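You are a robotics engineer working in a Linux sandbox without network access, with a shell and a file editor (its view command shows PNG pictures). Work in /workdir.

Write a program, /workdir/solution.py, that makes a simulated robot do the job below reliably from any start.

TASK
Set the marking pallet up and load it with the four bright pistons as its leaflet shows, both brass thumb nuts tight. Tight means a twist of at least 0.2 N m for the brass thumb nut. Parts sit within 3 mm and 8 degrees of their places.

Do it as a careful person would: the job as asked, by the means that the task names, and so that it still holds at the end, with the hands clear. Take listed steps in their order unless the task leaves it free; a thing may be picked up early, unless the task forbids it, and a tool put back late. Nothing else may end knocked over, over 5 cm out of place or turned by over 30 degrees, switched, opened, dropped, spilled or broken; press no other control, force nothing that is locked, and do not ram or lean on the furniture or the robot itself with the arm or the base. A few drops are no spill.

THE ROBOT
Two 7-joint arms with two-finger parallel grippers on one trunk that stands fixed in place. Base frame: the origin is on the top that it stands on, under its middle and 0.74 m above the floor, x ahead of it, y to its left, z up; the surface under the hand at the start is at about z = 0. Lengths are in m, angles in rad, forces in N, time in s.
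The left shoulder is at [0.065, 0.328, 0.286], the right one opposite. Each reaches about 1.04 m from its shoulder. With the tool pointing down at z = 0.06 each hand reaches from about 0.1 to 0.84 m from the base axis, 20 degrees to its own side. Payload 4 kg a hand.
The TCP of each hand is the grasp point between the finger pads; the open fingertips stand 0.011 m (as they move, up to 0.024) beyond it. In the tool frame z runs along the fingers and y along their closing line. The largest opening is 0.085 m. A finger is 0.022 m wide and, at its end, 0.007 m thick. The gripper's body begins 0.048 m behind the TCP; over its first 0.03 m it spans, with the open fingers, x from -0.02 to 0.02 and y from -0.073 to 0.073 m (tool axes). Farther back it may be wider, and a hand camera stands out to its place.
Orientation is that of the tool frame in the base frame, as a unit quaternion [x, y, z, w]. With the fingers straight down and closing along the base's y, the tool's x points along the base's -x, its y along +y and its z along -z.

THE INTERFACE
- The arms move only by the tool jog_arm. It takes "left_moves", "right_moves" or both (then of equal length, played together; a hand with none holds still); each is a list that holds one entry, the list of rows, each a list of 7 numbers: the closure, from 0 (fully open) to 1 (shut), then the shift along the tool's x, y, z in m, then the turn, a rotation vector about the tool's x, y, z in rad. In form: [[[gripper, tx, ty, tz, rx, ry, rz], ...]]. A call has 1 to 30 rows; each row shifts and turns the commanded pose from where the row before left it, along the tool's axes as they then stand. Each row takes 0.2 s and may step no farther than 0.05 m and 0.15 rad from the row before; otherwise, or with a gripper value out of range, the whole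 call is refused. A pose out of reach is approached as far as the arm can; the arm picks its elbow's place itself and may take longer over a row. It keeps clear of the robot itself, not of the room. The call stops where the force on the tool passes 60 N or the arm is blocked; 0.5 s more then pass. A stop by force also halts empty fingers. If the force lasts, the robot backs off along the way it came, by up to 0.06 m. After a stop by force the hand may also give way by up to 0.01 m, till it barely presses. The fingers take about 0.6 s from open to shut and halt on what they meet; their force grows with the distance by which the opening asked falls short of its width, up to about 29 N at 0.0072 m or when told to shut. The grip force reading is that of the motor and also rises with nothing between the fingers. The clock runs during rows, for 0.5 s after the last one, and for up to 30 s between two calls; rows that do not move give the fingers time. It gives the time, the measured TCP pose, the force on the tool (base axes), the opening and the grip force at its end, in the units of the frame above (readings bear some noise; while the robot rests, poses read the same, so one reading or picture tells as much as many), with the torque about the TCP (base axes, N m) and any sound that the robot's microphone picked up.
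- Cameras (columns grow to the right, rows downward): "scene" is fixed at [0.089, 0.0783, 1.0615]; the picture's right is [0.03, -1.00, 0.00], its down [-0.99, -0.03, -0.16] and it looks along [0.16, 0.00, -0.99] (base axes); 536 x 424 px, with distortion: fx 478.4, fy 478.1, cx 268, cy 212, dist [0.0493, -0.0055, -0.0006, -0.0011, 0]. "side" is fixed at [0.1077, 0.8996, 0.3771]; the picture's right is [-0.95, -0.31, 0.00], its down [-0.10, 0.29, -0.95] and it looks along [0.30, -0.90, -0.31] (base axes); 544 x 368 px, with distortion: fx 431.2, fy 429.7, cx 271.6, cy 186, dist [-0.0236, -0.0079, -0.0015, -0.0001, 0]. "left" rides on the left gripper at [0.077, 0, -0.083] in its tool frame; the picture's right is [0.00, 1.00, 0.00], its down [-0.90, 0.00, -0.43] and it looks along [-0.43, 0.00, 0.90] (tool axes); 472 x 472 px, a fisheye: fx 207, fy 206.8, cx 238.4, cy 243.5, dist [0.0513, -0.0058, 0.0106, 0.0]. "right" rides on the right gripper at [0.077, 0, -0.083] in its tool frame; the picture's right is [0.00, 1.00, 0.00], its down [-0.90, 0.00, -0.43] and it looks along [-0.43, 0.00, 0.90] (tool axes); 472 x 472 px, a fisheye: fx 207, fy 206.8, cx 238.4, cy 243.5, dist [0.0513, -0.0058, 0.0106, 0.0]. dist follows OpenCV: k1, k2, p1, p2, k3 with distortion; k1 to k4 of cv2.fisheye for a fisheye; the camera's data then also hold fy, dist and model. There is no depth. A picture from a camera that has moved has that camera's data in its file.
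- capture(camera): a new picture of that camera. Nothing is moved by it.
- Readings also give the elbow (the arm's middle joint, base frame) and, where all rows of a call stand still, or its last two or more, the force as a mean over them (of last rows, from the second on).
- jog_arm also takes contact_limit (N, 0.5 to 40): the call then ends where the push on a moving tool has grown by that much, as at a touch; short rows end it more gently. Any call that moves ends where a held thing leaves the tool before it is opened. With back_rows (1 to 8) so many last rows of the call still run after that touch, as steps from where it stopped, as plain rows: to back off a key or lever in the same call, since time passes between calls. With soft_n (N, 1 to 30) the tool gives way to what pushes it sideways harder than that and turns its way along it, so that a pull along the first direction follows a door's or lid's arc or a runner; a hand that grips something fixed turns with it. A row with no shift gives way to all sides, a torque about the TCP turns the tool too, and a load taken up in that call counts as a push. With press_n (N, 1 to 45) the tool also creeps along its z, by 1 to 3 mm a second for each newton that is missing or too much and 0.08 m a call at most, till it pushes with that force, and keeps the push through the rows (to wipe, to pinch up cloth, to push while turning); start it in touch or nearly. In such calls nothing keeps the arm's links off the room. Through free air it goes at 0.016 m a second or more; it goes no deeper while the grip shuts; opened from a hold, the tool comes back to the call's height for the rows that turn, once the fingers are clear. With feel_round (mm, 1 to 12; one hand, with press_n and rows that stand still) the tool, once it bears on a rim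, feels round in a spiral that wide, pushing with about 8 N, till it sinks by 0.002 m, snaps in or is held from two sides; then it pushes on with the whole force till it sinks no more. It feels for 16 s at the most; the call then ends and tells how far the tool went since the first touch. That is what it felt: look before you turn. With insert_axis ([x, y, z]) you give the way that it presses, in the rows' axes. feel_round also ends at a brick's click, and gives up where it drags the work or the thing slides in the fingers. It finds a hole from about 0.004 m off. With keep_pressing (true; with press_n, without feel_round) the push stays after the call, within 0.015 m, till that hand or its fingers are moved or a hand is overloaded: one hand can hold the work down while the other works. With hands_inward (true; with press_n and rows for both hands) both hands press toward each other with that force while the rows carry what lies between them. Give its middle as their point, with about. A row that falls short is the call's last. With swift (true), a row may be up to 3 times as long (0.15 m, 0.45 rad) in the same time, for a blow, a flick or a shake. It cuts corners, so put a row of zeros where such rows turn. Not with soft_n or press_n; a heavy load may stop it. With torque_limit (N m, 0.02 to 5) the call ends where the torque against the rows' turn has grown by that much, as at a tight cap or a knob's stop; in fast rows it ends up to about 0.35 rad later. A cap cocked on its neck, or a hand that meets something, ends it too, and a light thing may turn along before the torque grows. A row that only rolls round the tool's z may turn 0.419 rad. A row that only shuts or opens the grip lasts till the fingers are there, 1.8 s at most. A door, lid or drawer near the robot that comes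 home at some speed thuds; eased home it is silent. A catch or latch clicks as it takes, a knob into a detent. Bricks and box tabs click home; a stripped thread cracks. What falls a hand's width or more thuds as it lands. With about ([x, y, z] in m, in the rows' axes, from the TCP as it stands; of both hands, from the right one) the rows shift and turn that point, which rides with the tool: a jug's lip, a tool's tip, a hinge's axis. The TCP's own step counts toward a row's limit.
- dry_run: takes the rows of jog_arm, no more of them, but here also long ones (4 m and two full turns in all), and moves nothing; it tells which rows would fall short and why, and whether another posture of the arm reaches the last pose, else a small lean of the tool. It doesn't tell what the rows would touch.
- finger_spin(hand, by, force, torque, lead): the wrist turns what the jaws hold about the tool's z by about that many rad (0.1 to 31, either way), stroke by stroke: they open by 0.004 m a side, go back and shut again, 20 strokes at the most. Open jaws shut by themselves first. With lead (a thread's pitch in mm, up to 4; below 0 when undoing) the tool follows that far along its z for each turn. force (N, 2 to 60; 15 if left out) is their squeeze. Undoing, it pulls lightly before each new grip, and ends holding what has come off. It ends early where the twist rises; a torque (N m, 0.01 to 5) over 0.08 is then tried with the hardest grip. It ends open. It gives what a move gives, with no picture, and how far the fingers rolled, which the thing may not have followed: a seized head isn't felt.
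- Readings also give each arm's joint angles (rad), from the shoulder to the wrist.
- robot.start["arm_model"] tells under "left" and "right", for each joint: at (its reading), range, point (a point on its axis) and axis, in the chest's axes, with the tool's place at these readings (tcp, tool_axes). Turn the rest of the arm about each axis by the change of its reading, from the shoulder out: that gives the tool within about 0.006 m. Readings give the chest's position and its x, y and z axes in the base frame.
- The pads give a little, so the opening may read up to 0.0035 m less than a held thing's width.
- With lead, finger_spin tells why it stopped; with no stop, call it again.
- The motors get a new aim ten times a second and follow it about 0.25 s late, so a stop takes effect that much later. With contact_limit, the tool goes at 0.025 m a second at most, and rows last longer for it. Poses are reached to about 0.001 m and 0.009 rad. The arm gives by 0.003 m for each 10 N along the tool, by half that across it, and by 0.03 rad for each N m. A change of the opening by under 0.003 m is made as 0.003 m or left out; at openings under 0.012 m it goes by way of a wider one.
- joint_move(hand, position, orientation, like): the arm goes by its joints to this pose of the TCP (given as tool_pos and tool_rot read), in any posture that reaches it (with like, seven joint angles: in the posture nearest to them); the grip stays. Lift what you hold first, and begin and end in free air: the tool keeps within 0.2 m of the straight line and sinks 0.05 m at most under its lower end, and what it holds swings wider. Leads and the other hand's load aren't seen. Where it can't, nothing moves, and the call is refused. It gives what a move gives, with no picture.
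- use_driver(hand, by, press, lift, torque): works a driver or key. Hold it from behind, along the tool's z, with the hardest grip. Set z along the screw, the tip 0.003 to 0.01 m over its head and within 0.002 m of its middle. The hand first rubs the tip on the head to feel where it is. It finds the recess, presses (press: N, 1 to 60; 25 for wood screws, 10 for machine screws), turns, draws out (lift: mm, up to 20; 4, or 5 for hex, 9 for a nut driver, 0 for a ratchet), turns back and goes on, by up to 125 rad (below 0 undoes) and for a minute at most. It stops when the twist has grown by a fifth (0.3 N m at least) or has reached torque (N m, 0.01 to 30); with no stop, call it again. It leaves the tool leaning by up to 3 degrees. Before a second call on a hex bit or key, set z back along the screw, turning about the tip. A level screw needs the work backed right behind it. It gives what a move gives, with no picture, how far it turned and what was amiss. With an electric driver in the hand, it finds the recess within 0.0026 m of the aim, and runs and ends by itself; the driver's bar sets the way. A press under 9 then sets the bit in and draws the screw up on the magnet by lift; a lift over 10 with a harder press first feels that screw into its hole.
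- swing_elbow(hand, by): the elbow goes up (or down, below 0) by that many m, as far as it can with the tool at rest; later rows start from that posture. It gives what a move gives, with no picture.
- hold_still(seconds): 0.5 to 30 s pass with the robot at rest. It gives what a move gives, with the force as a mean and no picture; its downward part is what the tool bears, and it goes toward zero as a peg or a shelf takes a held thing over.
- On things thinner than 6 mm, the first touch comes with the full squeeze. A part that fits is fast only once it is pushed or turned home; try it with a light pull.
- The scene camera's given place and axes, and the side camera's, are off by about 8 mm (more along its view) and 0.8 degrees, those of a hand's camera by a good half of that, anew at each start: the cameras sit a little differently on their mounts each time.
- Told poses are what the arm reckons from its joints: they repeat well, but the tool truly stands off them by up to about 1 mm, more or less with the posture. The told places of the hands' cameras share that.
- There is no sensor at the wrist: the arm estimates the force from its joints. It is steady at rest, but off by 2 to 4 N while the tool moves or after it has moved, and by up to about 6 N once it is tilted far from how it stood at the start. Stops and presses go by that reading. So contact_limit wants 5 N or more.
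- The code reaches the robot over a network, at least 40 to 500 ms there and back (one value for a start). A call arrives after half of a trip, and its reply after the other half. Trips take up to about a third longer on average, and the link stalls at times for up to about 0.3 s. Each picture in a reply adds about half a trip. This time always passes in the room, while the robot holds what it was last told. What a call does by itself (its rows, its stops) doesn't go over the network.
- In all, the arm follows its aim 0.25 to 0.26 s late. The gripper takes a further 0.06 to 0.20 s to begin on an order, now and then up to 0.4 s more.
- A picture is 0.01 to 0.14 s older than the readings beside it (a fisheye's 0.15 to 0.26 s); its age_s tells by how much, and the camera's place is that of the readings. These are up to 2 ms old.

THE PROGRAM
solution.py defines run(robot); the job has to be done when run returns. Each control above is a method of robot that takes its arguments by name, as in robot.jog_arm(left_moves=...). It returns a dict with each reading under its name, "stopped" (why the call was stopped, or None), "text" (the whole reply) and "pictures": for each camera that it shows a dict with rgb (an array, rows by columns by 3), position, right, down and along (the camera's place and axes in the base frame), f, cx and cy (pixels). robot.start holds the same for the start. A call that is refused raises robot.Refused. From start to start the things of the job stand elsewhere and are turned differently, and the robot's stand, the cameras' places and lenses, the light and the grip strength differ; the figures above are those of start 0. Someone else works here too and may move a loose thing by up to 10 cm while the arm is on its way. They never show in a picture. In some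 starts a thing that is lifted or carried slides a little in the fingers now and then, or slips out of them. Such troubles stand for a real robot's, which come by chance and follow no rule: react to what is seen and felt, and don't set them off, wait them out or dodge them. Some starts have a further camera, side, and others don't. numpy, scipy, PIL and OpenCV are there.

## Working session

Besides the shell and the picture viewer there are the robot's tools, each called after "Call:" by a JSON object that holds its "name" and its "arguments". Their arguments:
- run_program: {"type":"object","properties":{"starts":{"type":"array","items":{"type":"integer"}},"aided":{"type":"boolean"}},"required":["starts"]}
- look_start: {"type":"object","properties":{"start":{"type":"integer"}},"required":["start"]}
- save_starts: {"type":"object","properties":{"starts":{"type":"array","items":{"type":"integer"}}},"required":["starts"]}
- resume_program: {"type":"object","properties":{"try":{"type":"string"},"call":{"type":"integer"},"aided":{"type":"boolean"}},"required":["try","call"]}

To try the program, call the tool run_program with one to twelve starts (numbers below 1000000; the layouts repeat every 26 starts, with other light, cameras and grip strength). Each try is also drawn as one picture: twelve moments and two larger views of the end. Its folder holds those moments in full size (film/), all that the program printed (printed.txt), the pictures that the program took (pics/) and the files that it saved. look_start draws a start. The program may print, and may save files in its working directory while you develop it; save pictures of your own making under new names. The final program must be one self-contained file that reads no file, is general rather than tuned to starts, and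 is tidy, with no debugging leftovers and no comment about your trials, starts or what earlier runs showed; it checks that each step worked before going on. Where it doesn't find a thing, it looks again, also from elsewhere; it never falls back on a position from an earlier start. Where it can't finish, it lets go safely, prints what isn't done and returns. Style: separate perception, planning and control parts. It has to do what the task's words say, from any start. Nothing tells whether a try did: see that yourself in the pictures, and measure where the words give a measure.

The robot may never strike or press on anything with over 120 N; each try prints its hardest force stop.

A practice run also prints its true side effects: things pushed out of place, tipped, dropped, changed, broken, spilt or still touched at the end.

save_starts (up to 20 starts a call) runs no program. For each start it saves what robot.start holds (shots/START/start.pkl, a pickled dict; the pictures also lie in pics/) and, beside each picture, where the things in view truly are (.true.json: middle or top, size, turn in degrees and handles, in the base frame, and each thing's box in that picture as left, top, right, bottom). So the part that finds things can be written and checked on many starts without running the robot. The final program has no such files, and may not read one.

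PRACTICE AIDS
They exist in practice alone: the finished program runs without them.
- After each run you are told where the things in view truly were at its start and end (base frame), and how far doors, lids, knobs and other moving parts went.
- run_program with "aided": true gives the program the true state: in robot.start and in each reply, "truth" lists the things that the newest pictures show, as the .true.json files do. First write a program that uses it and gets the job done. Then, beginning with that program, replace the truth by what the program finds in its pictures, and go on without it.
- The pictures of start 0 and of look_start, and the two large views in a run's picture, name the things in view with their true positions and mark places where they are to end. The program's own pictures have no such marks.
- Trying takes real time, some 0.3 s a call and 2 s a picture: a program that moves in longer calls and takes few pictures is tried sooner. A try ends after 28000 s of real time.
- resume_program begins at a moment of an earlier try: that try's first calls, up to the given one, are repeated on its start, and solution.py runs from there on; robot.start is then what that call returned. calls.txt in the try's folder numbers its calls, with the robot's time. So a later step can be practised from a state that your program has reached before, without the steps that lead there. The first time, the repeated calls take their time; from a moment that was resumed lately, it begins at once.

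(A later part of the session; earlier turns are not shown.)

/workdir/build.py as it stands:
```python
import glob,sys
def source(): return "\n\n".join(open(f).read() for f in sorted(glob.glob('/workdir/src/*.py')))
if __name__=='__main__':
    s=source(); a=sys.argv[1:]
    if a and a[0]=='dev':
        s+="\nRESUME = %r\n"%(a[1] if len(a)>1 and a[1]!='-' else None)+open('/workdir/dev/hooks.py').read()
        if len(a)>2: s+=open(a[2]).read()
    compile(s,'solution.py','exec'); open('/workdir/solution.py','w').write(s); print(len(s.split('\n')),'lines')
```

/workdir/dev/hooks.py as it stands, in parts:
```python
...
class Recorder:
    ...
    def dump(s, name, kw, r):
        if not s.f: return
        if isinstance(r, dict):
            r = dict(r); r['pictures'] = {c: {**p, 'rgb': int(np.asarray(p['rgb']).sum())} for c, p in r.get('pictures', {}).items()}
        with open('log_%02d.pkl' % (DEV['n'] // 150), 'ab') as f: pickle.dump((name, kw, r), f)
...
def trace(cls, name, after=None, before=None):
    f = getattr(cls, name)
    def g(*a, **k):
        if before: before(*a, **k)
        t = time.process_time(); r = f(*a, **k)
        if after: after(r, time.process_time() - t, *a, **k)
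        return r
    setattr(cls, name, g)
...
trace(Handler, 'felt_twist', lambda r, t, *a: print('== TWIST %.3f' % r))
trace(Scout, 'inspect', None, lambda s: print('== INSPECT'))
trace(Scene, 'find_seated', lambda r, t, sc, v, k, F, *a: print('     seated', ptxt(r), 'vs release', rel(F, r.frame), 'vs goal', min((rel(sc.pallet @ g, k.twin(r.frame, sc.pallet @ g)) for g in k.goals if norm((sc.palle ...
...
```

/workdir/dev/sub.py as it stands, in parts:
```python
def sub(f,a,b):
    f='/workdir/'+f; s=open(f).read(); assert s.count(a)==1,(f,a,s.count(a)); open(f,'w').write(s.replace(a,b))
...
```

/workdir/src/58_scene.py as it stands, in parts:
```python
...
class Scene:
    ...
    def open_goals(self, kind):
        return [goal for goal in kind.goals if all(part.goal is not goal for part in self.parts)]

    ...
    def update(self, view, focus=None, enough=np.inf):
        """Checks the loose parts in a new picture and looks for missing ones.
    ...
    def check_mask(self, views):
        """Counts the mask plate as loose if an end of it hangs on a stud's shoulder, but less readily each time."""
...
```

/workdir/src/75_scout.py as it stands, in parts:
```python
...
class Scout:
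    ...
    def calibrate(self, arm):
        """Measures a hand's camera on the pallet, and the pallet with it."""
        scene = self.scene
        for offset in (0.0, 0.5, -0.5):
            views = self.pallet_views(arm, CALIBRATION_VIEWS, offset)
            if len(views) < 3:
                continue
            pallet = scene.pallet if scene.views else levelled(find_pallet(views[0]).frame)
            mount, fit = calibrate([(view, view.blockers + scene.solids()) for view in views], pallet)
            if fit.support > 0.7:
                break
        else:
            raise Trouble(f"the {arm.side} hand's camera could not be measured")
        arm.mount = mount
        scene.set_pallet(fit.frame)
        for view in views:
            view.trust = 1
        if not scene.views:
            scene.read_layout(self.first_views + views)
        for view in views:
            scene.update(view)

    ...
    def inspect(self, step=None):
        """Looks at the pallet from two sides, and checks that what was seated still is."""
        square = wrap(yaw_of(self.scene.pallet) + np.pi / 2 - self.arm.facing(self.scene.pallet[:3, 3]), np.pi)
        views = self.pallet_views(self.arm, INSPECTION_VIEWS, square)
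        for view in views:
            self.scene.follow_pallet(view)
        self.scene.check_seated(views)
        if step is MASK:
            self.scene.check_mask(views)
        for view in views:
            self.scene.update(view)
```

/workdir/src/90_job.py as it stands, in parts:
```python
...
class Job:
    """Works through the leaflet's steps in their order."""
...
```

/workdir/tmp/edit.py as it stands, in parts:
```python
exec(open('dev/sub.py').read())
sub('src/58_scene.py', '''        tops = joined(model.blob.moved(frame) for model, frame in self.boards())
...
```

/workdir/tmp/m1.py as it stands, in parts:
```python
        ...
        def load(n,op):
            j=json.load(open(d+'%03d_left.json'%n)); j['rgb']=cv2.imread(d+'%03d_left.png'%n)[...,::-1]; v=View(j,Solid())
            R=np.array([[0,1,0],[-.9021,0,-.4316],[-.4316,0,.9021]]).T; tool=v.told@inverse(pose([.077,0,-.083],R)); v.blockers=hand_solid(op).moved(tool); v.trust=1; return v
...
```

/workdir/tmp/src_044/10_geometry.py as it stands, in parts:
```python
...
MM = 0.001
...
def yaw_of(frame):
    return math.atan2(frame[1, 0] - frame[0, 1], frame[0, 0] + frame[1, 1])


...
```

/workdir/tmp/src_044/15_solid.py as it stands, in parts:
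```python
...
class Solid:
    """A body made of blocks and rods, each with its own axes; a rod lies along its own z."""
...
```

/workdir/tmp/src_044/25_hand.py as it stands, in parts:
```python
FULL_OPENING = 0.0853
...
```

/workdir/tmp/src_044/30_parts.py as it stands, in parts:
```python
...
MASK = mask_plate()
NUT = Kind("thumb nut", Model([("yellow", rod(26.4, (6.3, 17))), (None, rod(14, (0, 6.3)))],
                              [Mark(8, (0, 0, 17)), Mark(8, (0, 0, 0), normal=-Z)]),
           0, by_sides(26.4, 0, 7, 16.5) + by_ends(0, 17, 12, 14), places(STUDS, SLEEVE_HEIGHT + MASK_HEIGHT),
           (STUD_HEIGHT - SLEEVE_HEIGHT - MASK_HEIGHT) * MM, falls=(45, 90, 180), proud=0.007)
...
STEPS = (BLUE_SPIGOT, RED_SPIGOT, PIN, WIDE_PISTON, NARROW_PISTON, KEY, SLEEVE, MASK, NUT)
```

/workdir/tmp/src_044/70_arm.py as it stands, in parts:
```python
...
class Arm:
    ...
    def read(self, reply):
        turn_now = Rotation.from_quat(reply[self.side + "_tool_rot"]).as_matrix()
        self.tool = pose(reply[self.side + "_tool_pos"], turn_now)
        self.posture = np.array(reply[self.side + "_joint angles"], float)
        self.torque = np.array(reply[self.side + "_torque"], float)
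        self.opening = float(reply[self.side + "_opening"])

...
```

```bash
cd /workdir; python3 - <<'E'
exec(open('dev/sub.py').read())
sub('src/75_scout.py','''        if step is MASK:
            self.scene.check_mask(views)
        for view in views:
            self.scene.update(view)
''','''        for view in views:
            self.scene.update(view)
        if step is MASK:
            self.scene.check_mask(views)
''')
sub('dev/hooks.py',"trace(Scout, 'inspect', None, lambda s: print('== INSPECT'))","trace(Scout, 'inspect', None, lambda s, *a: print('== INSPECT'))\ntrace(Scene, 'check_mask', lambda r, t, sc, views: print('== MASK CHECK hanging', len(sc.hanging), 'open', len(sc.open_goals(MASK))))")
E
sed -n 27,52p src/55_detect.py; cat > tmp/m2.py <<'E'
import sys; sys.argv=['x','308']
s=open('/workdir/tmp/m1.py').read(); exec(s)
f=sorted(glob.glob('/workdir/runs/034_start100/state_*.pkl'))[0]; st=pickle.load(open(f,'rb'))
print(st['scene']['pallet'][:3,3],np.degrees(yaw_of(st['scene']['pallet'])),np.degrees(yaw_of(sc.pallet)),st['arm'],st['ground'].keys(),[(STEPS[p[0]].name,p[1][:3,3].round(3)) for p in st['parts'] if STEPS[p[0]] is NUT])
st['scene']['pallet']=sc.pallet; st['scene']['changed']=None; st['arms']['left']['mount']=mount
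st['parts']=[p for p in st['parts'] if STEPS[p[0]] is NUT]+[(STEPS.index(k),sc.pallet@g,True,0.87,0.8*MM,[i],0) for k in STEPS[:-1] for i,g in enumerate(k.goals)]
st['clutter']=vars(Solid()); st['ground']={}
pickle.dump(st,open('/workdir/tmp/state308.pkl','wb'))
E
python3 tmp/m2.py; cat > dev/mask.py <<'E'


# ---------------- dev test: begins with the inspection after the mask step ----------------
_work = Job.work
def work(j):
    for a in j.scout.rig.arms: a.aim, a.closure = a.tool, 1 - a.opening / FULL_OPENING
    j.scout.inspect(MASK)
    _work(j)
Job.work = work
E
python3 build.py dev /workdir/tmp/state308.pkl dev/mask.py
```

```text
    bore: float = 0.0

    @property
    def model(self):
        return self.kind.look(tilt_of(self.frame))

    @property
    def middle(self):
        return apply(self.frame, self.model.middle)

    @property
    def fallen(self):
        return tilt_of(self.frame) > FALLEN

    @property
    def trusted(self):
        """A fallen part has so many ways to match that it counts only when seen from near."""
        return (self.goal is not None or self.score > SURE and self.grain < 1.2 * MM
                or self.score > CERTAIN and not self.fallen)

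    @property
    def solid(self):
        return self.kind.model.solid.moved(self.frame)


def resting_turns(kind, tilts):
cal 0.9686727092422852 [0.385 0.068 0.018]
308 (472, 475) joint [-0.   2.5] 0.82 rel [0.7 3.8] n214 [0.3 1.9] [-0.6  3.5]
308 (555, 558) joint [-0.3  2.9] 0.82 rel [0.2 3.4] n116 [0.5 2.2] [-0.8  3.3]
[0.387 0.068 0.018] -86.93018578536481 -87.04443280013322 left dict_keys(['bare', 'filled', 'searched', 'vacant']) [('thumb nut', array([0.487, 0.37 , 0.02 ])), ('thumb nut', array([0.486, 0.314, 0.02 ]))]
3310 lines
```

Call:
{"name": "resume_program", "arguments": {"try": "044_start308", "call": 424}}

```text
start 308: the program ran to its end; ended at 1287 s after 89 calls; force stops 0; side effects: none; picture: runs/045_start308/film.png
truly, at the start (base frame, m): marking pallet middle [0.386, 0.068, 0.045], turned -87.0 degrees; blue spigot middle [0.193, 0.357, 0.016], turned -22.0 degrees; index pin middle [0.329, 0.424, 0.016], turned -84.0 degrees; wide bright piston middle [0.228, -0.114, 0.023], turned 20.0 degrees; red spigot middle [0.132, -0.033, 0.018], turned -104.0 degrees; index pin middle [0.569, 0.41, 0.016], turned 104.0 degrees; narrow bright piston middle [0.178, -0.242, 0.02], turned -174.0 degrees; red spigot middle [0.13, 0.056, 0.018], turned 30.0 degrees; index pin middle [0.082, 0.184, 0.016], turned 162.0 degrees; narrow bright piston middle [0.246, -0.2, 0.02], turned -176.0 degrees; blue spigot middle [0.325, 0.251, 0.027], turned 0.0 degrees; index pin middle [0.575, 0.37, 0.016], turned 73.0 degrees; wide bright piston middle [0.33, -0.161, 0.023], turned 5.0 degrees; spacer sleeve middle [0.438, 0.37, 0.046], turned -90.0 degrees; spacer sleeve middle [0.438, 0.322, 0.046], turned -90.0 degrees; mask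 plate middle [0.457, -0.178, 0.013], turned -90.0 degrees
truly, at the end (base frame, m): marking pallet middle [0.386, 0.067, 0.045], turned -87.0 degrees; blue spigot middle [0.44, 0.03, 0.025], turned 94.0 degrees; index pin middle [0.466, 0.112, 0.024], turned -170.0 degrees; wide bright piston middle [0.428, 0.029, 0.047], turned 93.0 degrees; red spigot middle [0.334, 0.025, 0.029], turned -89.0 degrees; index pin middle [0.469, 0.032, 0.024], turned 2.0 degrees; narrow bright piston middle [0.424, 0.109, 0.051], turned -88.0 degrees; red spigot middle [0.438, 0.11, 0.029], turned 93.0 degrees; index pin middle [0.301, 0.103, 0.024], turned 105.0 degrees; narrow bright piston middle [0.348, 0.025, 0.051], turned -87.0 degrees; blue spigot middle [0.331, 0.104, 0.025], turned -87.0 degrees; index pin middle [0.306, 0.024, 0.024], turned 38.0 degrees; wide bright piston middle [0.344, 0.105, 0.047], turned -86.0 degrees; spacer sleeve middle [0.39, -0.02, 0.044], turned -135.0 degrees; spacer sleeve middle [0.381, 0.155, 0.044], turned -112.0 degrees; mask plate middle [0.386, 0.067, 0.083], turned -87.0 degrees
91 l jog_a  [389.5 -20.  154.8] e[0.  0.3 0.5] F[ 0.4 -0.5 -0.5] op 44.8 t 1068 
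  #92 l jog_a {'contact_limit': 9} [389.7 -20.  110.6] e[ 0.2  0.3 -0.7] F[-1.4 -1.   1.5] op 44.8 t 1071 
  #93 l finge {'by': 15.0, 'force': 15, 'torque': 0.32000000000000006, 'lead': 1.25} [389.9 -20.3 108.8] e F[-2.3  0.2  0.1] op 42.2 t 1132 fingers rolled: 14.992 | strokes: 6
  #94 l jog_a  [389.9 -20.2 108.8] e[0.  0.1 0. ] F[-2.4  0.1  0.2] op 44.8 t 1134 
  #95 l jog_a {'contact_limit': 9} [388.7 -20.2 107.9] e[-0.8  0.1 -0.4] F[-2.1  0.5 -0.2] op 44.8 t 1134 
  #96 l finge {'by': 15.0, 'force': 15, 'torque': 0.32000000000000006, 'lead': 1.25} [390.3 -20.6 104.8] e F[-2.6  1.2  1.4] op 42.2 t 1206 fingers rolled: 14.992 | strokes: 6
  #97 l jog_a  [390.3 -20.6 104.8] e[0. 0. 0.] F[-2.7  1.3  1.4] op 44.8 t 1207 
  #98 l jog_a {'contact_limit': 9} [389.6 -20.1 105.8] e[0.1 0.2 0.5] F[-3.8  1.9  0.6] op 44.8 t 1208 
  #99 l finge {'by': 15.0, 'force': 15, 'torque': 0.32000000000000006, 'lead': 1.25} [389.8 -20.9 105.5] e F[ 0.7 -1.   1.1] op 42.2 t 1260 fingers rolled: 8.412 | strokes: 5 | stopped: the twist at the wrist rose to the torque asked for
  #100 l jog_a  [389.8 -20.9 105.5] e[0. 0. 0.] F[ 1.  -1.6  1. ] op 25.9 t 1262 
  #101 l jog_a  [389.7 -20.8 105.5] e[-0.1  0.1  0. ] F[-3.6 -0.3  0.3] op 25.9 t 1262 
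  #102 l jog_a  [389.7 -20.8 105.4] e[-0.1  0.1 -0.1] F[-2.6 -0.3  0. ] op 35.2 t 1264 
== TWIST 0.570
  #103 l jog_a  [389.7 -20.8 105.4] e[-0.1  0.1 -0.1] F[-2.7 -0.3  0. ] op 44.0 t 1265 
  #104 l jog_a  [389.5 -20.8 155.5] e[-0.3  0.1  0. ] F[-1.5  1.1  0.5] op 44.0 t 1266 
  #105 capture
     seated thumb nut (389.4 -20.6 73.8) yaw -87.1 tilt 0.0 sc 0.84 gr 0.90 S vs release d [ 0.4 -0.1  0.3] r [0. 0. 0.] vs goal d [ 0.4 -0.1  0.3] r [ 0.  0. -0.]
== INSPECT
  #106 l joint  [461.9 -30.1 154. ] e F[-1.6  1.1  2.7] op 44.0 t 1273 
  #107 l jog_a  [461.8 -30.1 154.6] e[-0.3 -0.1  0.3] F[-1.2  0.7  0.8] op 85.1 t 1274 
  #108 capture
  #109 l joint  [462.  166.  154.4] e F[-1.3  1.3  1.9] op 85.1 t 1276 
  #110 l jog_a  [462.2 165.1 154.3] e[ 0.1 -0.1  0. ] F[-1.3  1.1  1.6] op 85.1 t 1276 
  #111 capture
     pallet sup 0.89 n 497 d [ 0.2 -0.2 -0.1] r [ 0.1  0.1 -0.1]
     pallet sup 0.86 n 471 d [ 0.2  0.3 -0.2] r [ 0.1  0.1 -0.1]
  #112 l joint  [495.3 440.1 325.1] e F[-2.3  1.2  1.8] op 85.1 t 1282 
  #113 l joint  [307.6 623.9 497. ] e F[ 0.  -0.5  2. ] op 85.1 t 1287 
The pallet is set up and loaded; both nuts are tight.
real 443 s cpu 7 s calls 113
```

```bash
cd /workdir; sed -n '1,/== PICK thumb/p' runs/045_start308/printed.txt | cut -c1-150
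```

```text
== INSPECT
  #25 l joint  [462.  -29.5 154.4] e F[-1.5  1.7  0.8] op 21.1 t 812 
  #26 l jog_a  [461.5 -29.9 154.3] e[-0.5  0.1  0. ] F[-2.2  2.6 -0.5] op 85.1 t 813 
  #27 capture
  #28 l joint  [461.5 165.1 154.8] e F[-3.2  2.  -0.8] op 85.1 t 815 
  #29 l jog_a  [462.2 165.7 154.4] e[0.2 0.5 0.1] F[-1.9  2.5  0.1] op 85.1 t 816 
  #30 capture
     pallet sup 0.92 n 459 d [ 0.1  0.3 -0.1] r [ 0.2  0.1 -0.2]
     pallet sup 0.89 n 440 d [0.2 0.3 0.1] r [ 0.1  0.  -0.2]
== MASK CHECK hanging 0 open 0
== STATE 30 thumb nut
== PICK thumb nut (486.2 313.7 20.0) yaw 0.3 tilt 0.0 sc 0.99 gr 1.47 S left cost 0.5 pitch 0 grip 0 goal 0.8s
```

```bash
cd /workdir && python3 build.py && awk 'length>120' solution.py | head; grep -n "DEV\|open(\|pickle\|truth" solution.py | head; wc -l solution.py; python3 -c "import ast;ast.parse(open('solution.py').read())" && cp solution.py tmp/solution_046.py && rm -rf tmp/src_046 && cp -r src tmp/src_046; diff tmp/solution_044.py solution.py
```

```text
3187 lines
3186 solution.py
1405c1405
<         self.leads, self.upset, self.begun, self.epoch = [], {PIN}, set(), 0
---
>         self.leads, self.hanging, self.upset, self.begun, self.epoch = [], [], {PIN}, set(), 0
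1515c1515
<         if part.kind is not NUT:
---
>         if part.kind is not NUT and part not in self.hanging:
1806a1807,1817
>     def check_mask(self, views):
>         """Counts the mask plate as loose if an end of it hangs on a stud's shoulder, but less readily each time."""
>         mask = next((part for part in self.parts if part.kind is MASK and part.goal is not None), None)
>         if mask and views and NUT not in self.begun:
>             seat, sights = self.pallet @ mask.goal, [(view, view.blockers) for view in views]
>             fit = fit_edges(MASK.model, shifted(seat, MM * Z), sights, (1, 1, 3, 1, 2, 1), (4, 3, 2, 1.5, 1.5))
>             ends = apply(inverse(seat) @ fit.frame, np.array([(*stud, 0) for stud in STUDS]) * MM)[:, 2]
>             if fit.support > LIKELY and ends.max() > (1.3 + 0.3 * len(self.hanging)) * MM:
>                 mask.goal = None
>                 self.hanging.append(mask)
> 
2699c2710
<     def inspect(self):
---
>     def inspect(self, step=None):
2707a2719,2720
>         if step is MASK:
>             self.scene.check_mask(views)
3143c3156
<                     self.scout.inspect()
---
>                     self.scout.inspect(kind)
```

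Call:
{"name": "run_program", "arguments": {"starts": [313,314,315,316,317,318]}}

```text
start 313: the program ran to its end; ended at 1542 s after 528 calls; force stops 0; side effects: none; picture: runs/046_start313/film.png
truly, at the start (base frame, m): marking pallet middle [0.357, 0.253, 0.045], turned -88.0 degrees; blue spigot middle [0.172, 0.593, 0.017], turned -70.0 degrees; index pin middle [0.147, 0.311, 0.016], turned -54.0 degrees; wide bright piston middle [0.101, 0.038, 0.023], turned -102.0 degrees; red spigot middle [0.269, 0.437, 0.031], turned -1.0 degrees; index pin middle [0.57, 0.57, 0.016], turned 67.0 degrees; narrow bright piston middle [0.172, -0.052, 0.02], turned 172.0 degrees; red spigot middle [0.14, 0.491, 0.018], turned -33.0 degrees; index pin middle [0.489, 0.349, 0.016], turned -98.0 degrees; narrow bright piston middle [0.145, 0.164, 0.02], turned -139.0 degrees; blue spigot middle [0.339, 0.438, 0.027], turned -1.0 degrees; index pin middle [0.189, 0.393, 0.016], turned 109.0 degrees; wide bright piston middle [0.23, 0.047, 0.023], turned -46.0 degrees; spacer sleeve middle [0.454, 0.556, 0.046], turned -91.0 degrees; spacer sleeve middle [0.453, 0.508, 0.046], turned -91.0 degrees; mask plate middle [0.457, 0.022, 0.013], turned -90.0 degrees
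truly, at the end (base frame, m): marking pallet middle [0.357, 0.253, 0.045], turned -88.0 degrees; blue spigot middle [0.411, 0.215, 0.025], turned 92.0 degrees; index pin middle [0.274, 0.29, 0.024], turned -39.0 degrees; wide bright piston middle [0.316, 0.292, 0.047], turned -88.0 degrees; red spigot middle [0.41, 0.295, 0.029], turned 92.0 degrees; index pin middle [0.44, 0.216, 0.024], turned 25.0 degrees; narrow bright piston middle [0.395, 0.294, 0.051], turned 92.0 degrees; red spigot middle [0.304, 0.211, 0.029], turned -88.0 degrees; index pin middle [0.438, 0.295, 0.024], turned 114.0 degrees; narrow bright piston middle [0.319, 0.211, 0.051], turned -88.0 degrees; blue spigot middle [0.303, 0.291, 0.025], turned -88.0 degrees; index pin middle [0.276, 0.21, 0.024], turned 97.0 degrees; wide bright piston middle [0.398, 0.214, 0.047], turned -88.0 degrees; spacer sleeve middle [0.353, 0.341, 0.044], turned -118.0 degrees; spacer sleeve middle [0.359, 0.165, 0.044], turned -149.0 degrees; mask plate middle [0.357, 0.253, 0.083], turned -88.0 degrees
The pallet is set up and loaded; both nuts are tight.

start 314: the program ran to its end; ended at 1429 s after 520 calls; force stops 0; side effects: none; picture: runs/046_start314/film.png
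truly, at the start (base frame, m): marking pallet middle [0.293, 0.508, 0.045], turned -179.0 degrees; blue spigot middle [0.205, 0.798, 0.027], turned 0.0 degrees; index pin middle [0.016, 0.715, 0.016], turned 45.0 degrees; wide bright piston middle [0.034, 0.44, 0.023], turned -83.0 degrees; red spigot middle [0.111, 0.661, 0.018], turned 113.0 degrees; index pin middle [0.132, 0.75, 0.016], turned 149.0 degrees; narrow bright piston middle [0.059, 0.211, 0.02], turned 57.0 degrees; red spigot middle [0.382, 0.879, 0.018], turned 98.0 degrees; index pin middle [0.452, 0.472, 0.016], turned 26.0 degrees; narrow bright piston middle [0.215, 0.33, 0.02], turned -124.0 degrees; blue spigot middle [0.275, 0.701, 0.027], turned 0.0 degrees; index pin middle [0.183, 0.897, 0.016], turned 124.0 degrees; wide bright piston middle [0.255, 0.205, 0.023], turned 60.0 degrees; spacer sleeve middle [0.388, 0.82, 0.046], turned -90.0 degrees; spacer sleeve middle [0.388, 0.772, 0.046], turned -90.0 degrees; mask plate middle [0.403, 0.259, 0.013], turned -88.0 degrees
truly, at the end (base frame, m): marking pallet middle [0.293, 0.508, 0.045], turned -179.0 degrees; blue spigot middle [0.254, 0.455, 0.025], turned 0.0 degrees; wide bright piston middle [0.333, 0.548, 0.047], turned 1.0 degrees; red spigot middle [0.253, 0.562, 0.029], turned -179.0 degrees; index pin middle [0.252, 0.59, 0.024], turned 120.0 degrees; narrow bright piston middle [0.334, 0.468, 0.051], turned -179.0 degrees; red spigot middle [0.334, 0.454, 0.029], turned 1.0 degrees; index pin middle [0.332, 0.591, 0.024], turned 27.0 degrees; narrow bright piston middle [0.253, 0.548, 0.051], turned 1.0 degrees; blue spigot middle [0.333, 0.561, 0.025], turned -179.0 degrees; index pin middle [0.254, 0.425, 0.024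], turned -83.0 degrees; wide bright piston middle [0.254, 0.467, 0.047], turned 180.0 degrees; spacer sleeve middle [0.205, 0.506, 0.044], turned 60.0 degrees; spacer sleeve middle [0.381, 0.508, 0.044], turned -119.0 degrees; mask plate middle [0.293, 0.509, 0.083], turned 1.0 degrees; lot tag middle [0.206, 0.591, 0.038], turned 0.0 degrees
the red spigot slipped out of the fingers
The pallet is set up and loaded; both nuts are tight.

start 315: the program ran to its end; ended at 22 s after 12 calls; force stops 0; side effects: none; picture: runs/046_start315/film.png
truly, at the start (base frame, m): marking pallet middle [0.278, 0.596, 0.045], turned 177.0 degrees; blue spigot middle [0.208, 0.905, 0.027], turned -3.0 degrees; index pin middle [0.56, 0.882, 0.016], turned -17.0 degrees; wide bright piston middle [0.117, 0.622, 0.023], turned 108.0 degrees; red spigot middle [0.098, 0.81, 0.018], turned 11.0 degrees; index pin middle [0.128, 0.702, 0.016], turned 110.0 degrees; narrow bright piston middle [0.112, 0.514, 0.02], turned 142.0 degrees; red spigot middle [0.277, 0.899, 0.031], turned -3.0 degrees; index pin middle [0.036, 0.847, 0.016], turned -157.0 degrees; narrow bright piston middle [0.125, 0.423, 0.02], turned 7.0 degrees; blue spigot middle [0.273, 0.804, 0.027], turned -3.0 degrees; index pin middle [0.136, 0.96, 0.016], turned -80.0 degrees; wide bright piston middle [0.162, 0.272, 0.023], turned -95.0 degrees; spacer sleeve middle [0.391, 0.918, 0.046], turned -93.0 degrees; spacer sleeve middle [0.389, 0.87, 0.046], turned -93.0 degrees; mask plate middle [0.326, 0.369, 0.013], turned -3.0 degrees
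truly, at the end (base frame, m): marking pallet middle [0.278, 0.596, 0.045], turned 177.0 degrees; blue spigot middle [0.208, 0.905, 0.027], turned -3.0 degrees; index pin middle [0.56, 0.882, 0.016], turned -17.0 degrees; wide bright piston middle [0.117, 0.622, 0.023], turned 108.0 degrees; red spigot middle [0.098, 0.81, 0.018], turned 11.0 degrees; index pin middle [0.128, 0.702, 0.016], turned 110.0 degrees; narrow bright piston middle [0.112, 0.514, 0.02], turned 142.0 degrees; red spigot middle [0.277, 0.899, 0.031], turned -3.0 degrees; index pin middle [0.036, 0.847, 0.016], turned -157.0 degrees; narrow bright piston middle [0.125, 0.423, 0.02], turned 7.0 degrees; blue spigot middle [0.273, 0.804, 0.027], turned -3.0 degrees; index pin middle [0.136, 0.96, 0.016], turned -80.0 degrees; wide bright piston middle [0.162, 0.272, 0.023], turned -95.0 degrees; spacer sleeve middle [0.391, 0.918, 0.046], turned -93.0 degrees; spacer sleeve middle [0.389, 0.87, 0.046], turned -93.0 degrees; mask plate middle [0.326, 0.369, 0.013], turned -3.0 degrees
found no pallet
Not done: 2 x blue spigot, 2 x red spigot, 4 x index pin, 2 x wide piston, 2 x narrow piston, 1 x key, 2 x spacer sleeve, 1 x mask plate, 2 x thumb nut

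start 316: the program ran to its end; ended at 1660 s after 562 calls; force stops 0; side effects: none; picture: runs/046_start316/film.png
truly, at the start (base frame, m): marking pallet middle [0.359, 0.269, 0.045], turned -92.0 degrees; blue spigot middle [0.255, 0.548, 0.027], turned 0.0 degrees; index pin middle [0.524, 0.468, 0.008], turned -122.0 degrees; wide bright piston middle [0.248, 0.104, 0.023], turned 120.0 degrees; red spigot middle [0.167, 0.326, 0.018], turned -97.0 degrees; index pin middle [0.349, 0.623, 0.016], turned -109.0 degrees; narrow bright piston middle [0.132, 0.213, 0.02], turned -32.0 degrees; red spigot middle [0.138, 0.451, 0.018], turned -164.0 degrees; index pin middle [0.177, 0.52, 0.016], turned -73.0 degrees; narrow bright piston middle [0.159, 0.028, 0.02], turned -103.0 degrees; blue spigot middle [0.325, 0.451, 0.027], turned 0.0 degrees; index pin middle [0.29, 0.642, 0.016], turned -129.0 degrees; wide bright piston middle [0.111, -0.072, 0.023], turned -157.0 degrees; spacer sleeve middle [0.438, 0.57, 0.046], turned -90.0 degrees; spacer sleeve middle [0.438, 0.522, 0.046], turned -90.0 degrees; mask plate middle [0.428, -0.019, 0.013], turned -76.0 degrees
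truly, at the end (base frame, m): marking pallet middle [0.359, 0.268, 0.045], turned -92.0 degrees; blue spigot middle [0.41, 0.226, 0.025], turned 88.0 degrees; index pin middle [0.279, 0.311, 0.024], turned 22.0 degrees; wide bright piston middle [0.398, 0.227, 0.047], turned 88.0 degrees; red spigot middle [0.304, 0.23, 0.029], turned -93.0 degrees; index pin middle [0.442, 0.306, 0.024], turned 159.0 degrees; narrow bright piston middle [0.401, 0.307, 0.051], turned 89.0 degrees; red spigot middle [0.415, 0.306, 0.029], turned 88.0 degrees; index pin middle [0.44, 0.225, 0.024], turned -119.0 degrees; narrow bright piston middle [0.318, 0.23, 0.051], turned -92.0 degrees; blue spigot middle [0.309, 0.31, 0.025], turned -92.0 degrees; index pin middle [0.276, 0.231, 0.024], turned -101.0 degrees; wide bright piston middle [0.322, 0.31, 0.047], turned -92.0 degrees; spacer sleeve middle [0.362, 0.357, 0.044], turned -137.0 degrees; spacer sleeve middle [0.356, 0.181, 0.044], turned -153.0 degrees; mask plate middle [0.359, 0.268, 0.083], turned -92.0 degrees
The pallet is set up and loaded; both nuts are tight.

start 317: the program ran to its end; ended at 1765 s after 589 calls; force stops 0; side effects: none; picture: runs/046_start317/film.png
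truly, at the start (base frame, m): marking pallet middle [0.299, 0.214, 0.045], turned -90.0 degrees; blue spigot middle [0.144, 0.495, 0.019], turned -113.0 degrees; index pin middle [0.285, 0.577, 0.016], turned 169.0 degrees; wide bright piston middle [0.084, 0.152, 0.023], turned -17.0 degrees; red spigot middle [0.205, 0.399, 0.031], turned 0.0 degrees; index pin middle [0.494, 0.51, 0.016], turned -7.0 degrees; narrow bright piston middle [0.037, -0.105, 0.02], turned -140.0 degrees; red spigot middle [0.347, 0.576, 0.018], turned -91.0 degrees; index pin middle [0.189, 0.576, 0.016], turned -118.0 degrees; narrow bright piston middle [0.191, -0.077, 0.02], turned -65.0 degrees; blue spigot middle [0.589, 0.469, 0.017], turned 40.0 degrees; index pin middle [0.137, 0.362, 0.016], turned 54.0 degrees; wide bright piston middle [0.212, 0.052, 0.023], turned -137.0 degrees; spacer sleeve middle [0.388, 0.52, 0.046], turned -90.0 degrees; spacer sleeve middle [0.388, 0.472, 0.046], turned -90.0 degrees; mask plate middle [0.37, -0.066, 0.013], turned -83.0 degrees
truly, at the end (base frame, m): marking pallet middle [0.299, 0.214, 0.045], turned -90.0 degrees; blue spigot middle [0.35, 0.173, 0.025], turned 89.0 degrees; index pin middle [0.217, 0.254, 0.024], turned -132.0 degrees; wide bright piston middle [0.259, 0.254, 0.047], turned 90.0 degrees; red spigot middle [0.353, 0.253, 0.029], turned 89.0 degrees; index pin middle [0.217, 0.174, 0.024], turned 172.0 degrees; narrow bright piston middle [0.339, 0.254, 0.051], turned -91.0 degrees; red spigot middle [0.244, 0.174, 0.029], turned -90.0 degrees; index pin middle [0.381, 0.253, 0.024], turned -163.0 degrees; narrow bright piston middle [0.258, 0.174, 0.051], turned -90.0 degrees; blue spigot middle [0.247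, 0.254, 0.025], turned -90.0 degrees; index pin middle [0.38, 0.173, 0.024], turned 84.0 degrees; wide bright piston middle [0.338, 0.173, 0.047], turned -91.0 degrees; spacer sleeve middle [0.299, 0.302, 0.044], turned -15.0 degrees; spacer sleeve middle [0.298, 0.126, 0.044], turned -166.0 degrees; mask plate middle [0.299, 0.214, 0.083], turned -90.0 degrees
the fingers did not shut on the wide piston
the wide piston is not where it was seen
the mask plate slipped out of the fingers
The pallet is set up and loaded; both nuts are tight.

start 318: the program ran to its end; ended at 1393 s after 528 calls; force stops 0; side effects: none; picture: runs/046_start318/film.png
truly, at the start (base frame, m): marking pallet middle [0.245, 0.46, 0.045], turned -90.0 degrees; blue spigot middle [0.024, 0.533, 0.017], turned 35.0 degrees; index pin middle [0.085, 0.72, 0.016], turned -38.0 degrees; wide bright piston middle [0.161, 0.271, 0.023], turned 52.0 degrees; red spigot middle [0.086, 0.641, 0.023], turned 117.0 degrees; index pin middle [0.408, 0.455, 0.016], turned 66.0 degrees; narrow bright piston middle [0.029, 0.239, 0.02], turned 62.0 degrees; red spigot middle [-0.009, 0.767, 0.018], turned -104.0 degrees; index pin middle [0.231, 0.828, 0.016], turned -117.0 degrees; narrow bright piston middle [0.043, 0.43, 0.02], turned 118.0 degrees; blue spigot middle [0.547, 0.778, 0.017], turned -80.0 degrees; index pin middle [0.439, 0.756, 0.016], turned -1.0 degrees; wide bright piston middle [0.153, 0.151, 0.023], turned 30.0 degrees; spacer sleeve middle [0.338, 0.77, 0.046], turned -90.0 degrees; spacer sleeve middle [0.338, 0.722, 0.046], turned -90.0 degrees; mask plate middle [0.357, 0.222, 0.013], turned -90.0 degrees
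truly, at the end (base frame, m): marking pallet middle [0.245, 0.46, 0.045], turned -90.0 degrees; blue spigot middle [0.297, 0.42, 0.025], turned 91.0 degrees; index pin middle [0.327, 0.42, 0.024], turned 96.0 degrees; wide bright piston middle [0.285, 0.42, 0.047], turned 90.0 degrees; red spigot middle [0.19, 0.42, 0.029], turned -90.0 degrees; index pin middle [0.326, 0.5, 0.024], turned 81.0 degrees; narrow bright piston middle [0.284, 0.5, 0.051], turned 90.0 degrees; red spigot middle [0.299, 0.5, 0.029], turned 90.0 degrees; index pin middle [0.163, 0.5, 0.024], turned -27.0 degrees; narrow bright piston middle [0.204, 0.42, 0.051], turned 90.0 degrees; blue spigot middle [0.192, 0.5, 0.025], turned -90.0 degrees; wide bright piston middle [0.205, 0.5, 0.047], turned 90.0 degrees; spacer sleeve middle [0.244, 0.372, 0.044], turned 58.0 degrees; mask plate middle [0.244, 0.459, 0.083], turned -90.0 degrees; lot tag middle [0.161, 0.374, 0.038], turned 90.0 degrees; brass thumb nut middle [0.244, 0.372, 0.082], turned 65.0 degrees
The pallet is set up and loaded; both nuts are tight.
```

```bash
cd /workdir && ls runs/046_start315 runs/046_start315/pics && cat runs/046_start315/calls.txt | cut -c1-200 && grep -n "found no pallet" -B45 -A15 src/*.py | cut -c1-170
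```

```text
runs/046_start315:
calls.txt
film
film.png
pics
printed.txt
solution.py

runs/046_start315/pics:
000_left.json
000_left.png
000_right.json
000_right.png
000_scene.json
000_scene.png
000_side.json
000_side.png
004_scene.json
004_scene.png
005_right.json
005_right.png
006_left.json
006_left.png
007_side.json
007_side.png
011_scene.json
011_scene.png
012_right.json
012_right.png
013_left.json
013_left.png
014_side.json
014_side.png
1 5.8 s jog_arm
2 10.7 s jog_arm
3 10.7 s capture
4 10.8 s capture
5 10.9 s capture
6 11.0 s capture
7 16.8 s jog_arm
8 21.6 s jog_arm
9 21.7 s capture
10 21.8 s capture
11 21.9 s capture
12 21.9 s capture
src/75_scout.py-80-            side = yaw_of(piston.frame) + np.pi / 2 if piston.bore > 0 else side
src/75_scout.py-81-            turns = {sign: wrap(side - sign * math.radians(70) - facing, np.pi) for sign in (-1, 1)}
src/75_scout.py-82-            sign = min(turns, key=lambda sign: abs(turns[sign]))
src/75_scout.py-83-            self.look_at(piston.middle, 0.2, piston, yaw=facing + turns[sign], bearing=np.radians([-20, sign * 45]))
src/75_scout.py-84-
src/75_scout.py-85-    def pallet_views(self, arm, layout, offset=0.0):
src/75_scout.py-86-        """Pictures of the pallet from distances, yaws, pitches and bearings; yaw 0 faces away from the arm."""
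src/75_scout.py-87-        centre = self.scene.pallet[:3, 3]
src/75_scout.py-88-        views = [self.view_from(arm, centre, distance, yaw=arm.facing(centre) + offset + math.radians(yaw),
src/75_scout.py-89-                                pitch=math.radians(pitch), bearing=np.radians(bearing))
src/75_scout.py-90-                 for distance, yaw, pitch, bearing in layout]
src/75_scout.py-91-        return [view for view in views if view]
src/75_scout.py-92-
src/75_scout.py-93-    def calibrate(self, arm):
src/75_scout.py-94-        """Measures a hand's camera on the pallet, and the pallet with it."""
src/75_scout.py-95-        scene = self.scene
src/75_scout.py-96-        for offset in (0.0, 0.5, -0.5):
src/75_scout.py-97-            views = self.pallet_views(arm, CALIBRATION_VIEWS, offset)
src/75_scout.py-98-            if len(views) < 3:
src/75_scout.py-99-                continue
src/75_scout.py-100-            pallet = scene.pallet if scene.views else levelled(find_pallet(views[0]).frame)
src/75_scout.py-101-            mount, fit = calibrate([(view, view.blockers + scene.solids()) for view in views], pallet)
src/75_scout.py-102-            if fit.support > 0.7:
src/75_scout.py-103-                break
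src/75_scout.py-104-        else:
src/75_scout.py-105-            raise Trouble(f"the {arm.side} hand's camera could not be measured")
src/75_scout.py-106-        arm.mount = mount
src/75_scout.py-107-        scene.set_pallet(fit.frame)
src/75_scout.py-108-        for view in views:
src/75_scout.py-109-            view.trust = 1
src/75_scout.py-110-        if not scene.views:
src/75_scout.py-111-            scene.read_layout(self.first_views + views)
src/75_scout.py-112-        for view in views:
src/75_scout.py-113-            scene.update(view)
src/75_scout.py-114-
src/75_scout.py-115-    def find_layout(self):
src/75_scout.py-116-        """Finds the pallet; where the arms may hide it, they are drawn up and aside for another look."""
src/75_scout.py-117-        self.scene.read_layout(self.first_views)
src/75_scout.py-118-        for _ in range(2):
src/75_scout.py-119-            if self.scene.pallet is None:
src/75_scout.py-120-                for arm in self.rig.arms:
src/75_scout.py-121-                    arm.jog(shifted(arm.aim, [0, math.copysign(0.1, arm.chain.shoulder[1]), 0.04]), contact_limit=12)
src/75_scout.py-122-                self.first_views = [self.rig.capture(camera) for camera in self.cameras]
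src/75_scout.py-123-                self.scene.read_layout(self.first_views)
src/75_scout.py-124-        if self.scene.pallet is None:
src/75_scout.py:125:            raise Trouble("found no pallet")
src/75_scout.py-126-
src/75_scout.py-127-    def survey(self):
src/75_scout.py-128-        """Finds the pallet, the kit board and all the parts."""
src/75_scout.py-129-        scene = self.scene
src/75_scout.py-130-        self.find_layout()
src/75_scout.py-131-        for arm in self.rig.arms:
src/75_scout.py-132-            arm.rest = rest_posture(arm.chain, scene.obstacles() + self.rig.stand)
src/75_scout.py-133-        self.employ(min(self.rig.arms, key=lambda arm: -arm.chain.shoulder[1] * scene.middle()[1]))
src/75_scout.py-134-        if scene.kit is not None:
src/75_scout.py-135-            for along in (0.1, -0.06):
src/75_scout.py-136-                self.look_at(scene.kit[:3, 3] + along * X, 0.26)
src/75_scout.py-137-        self.search(STEPS, scene.middle())
src/75_scout.py-138-
src/75_scout.py-139-    def search(self, kinds, near):
src/75_scout.py-140-        """Follows hints and looks over the bench, from a point outward, till none of some kinds is missing."""
```

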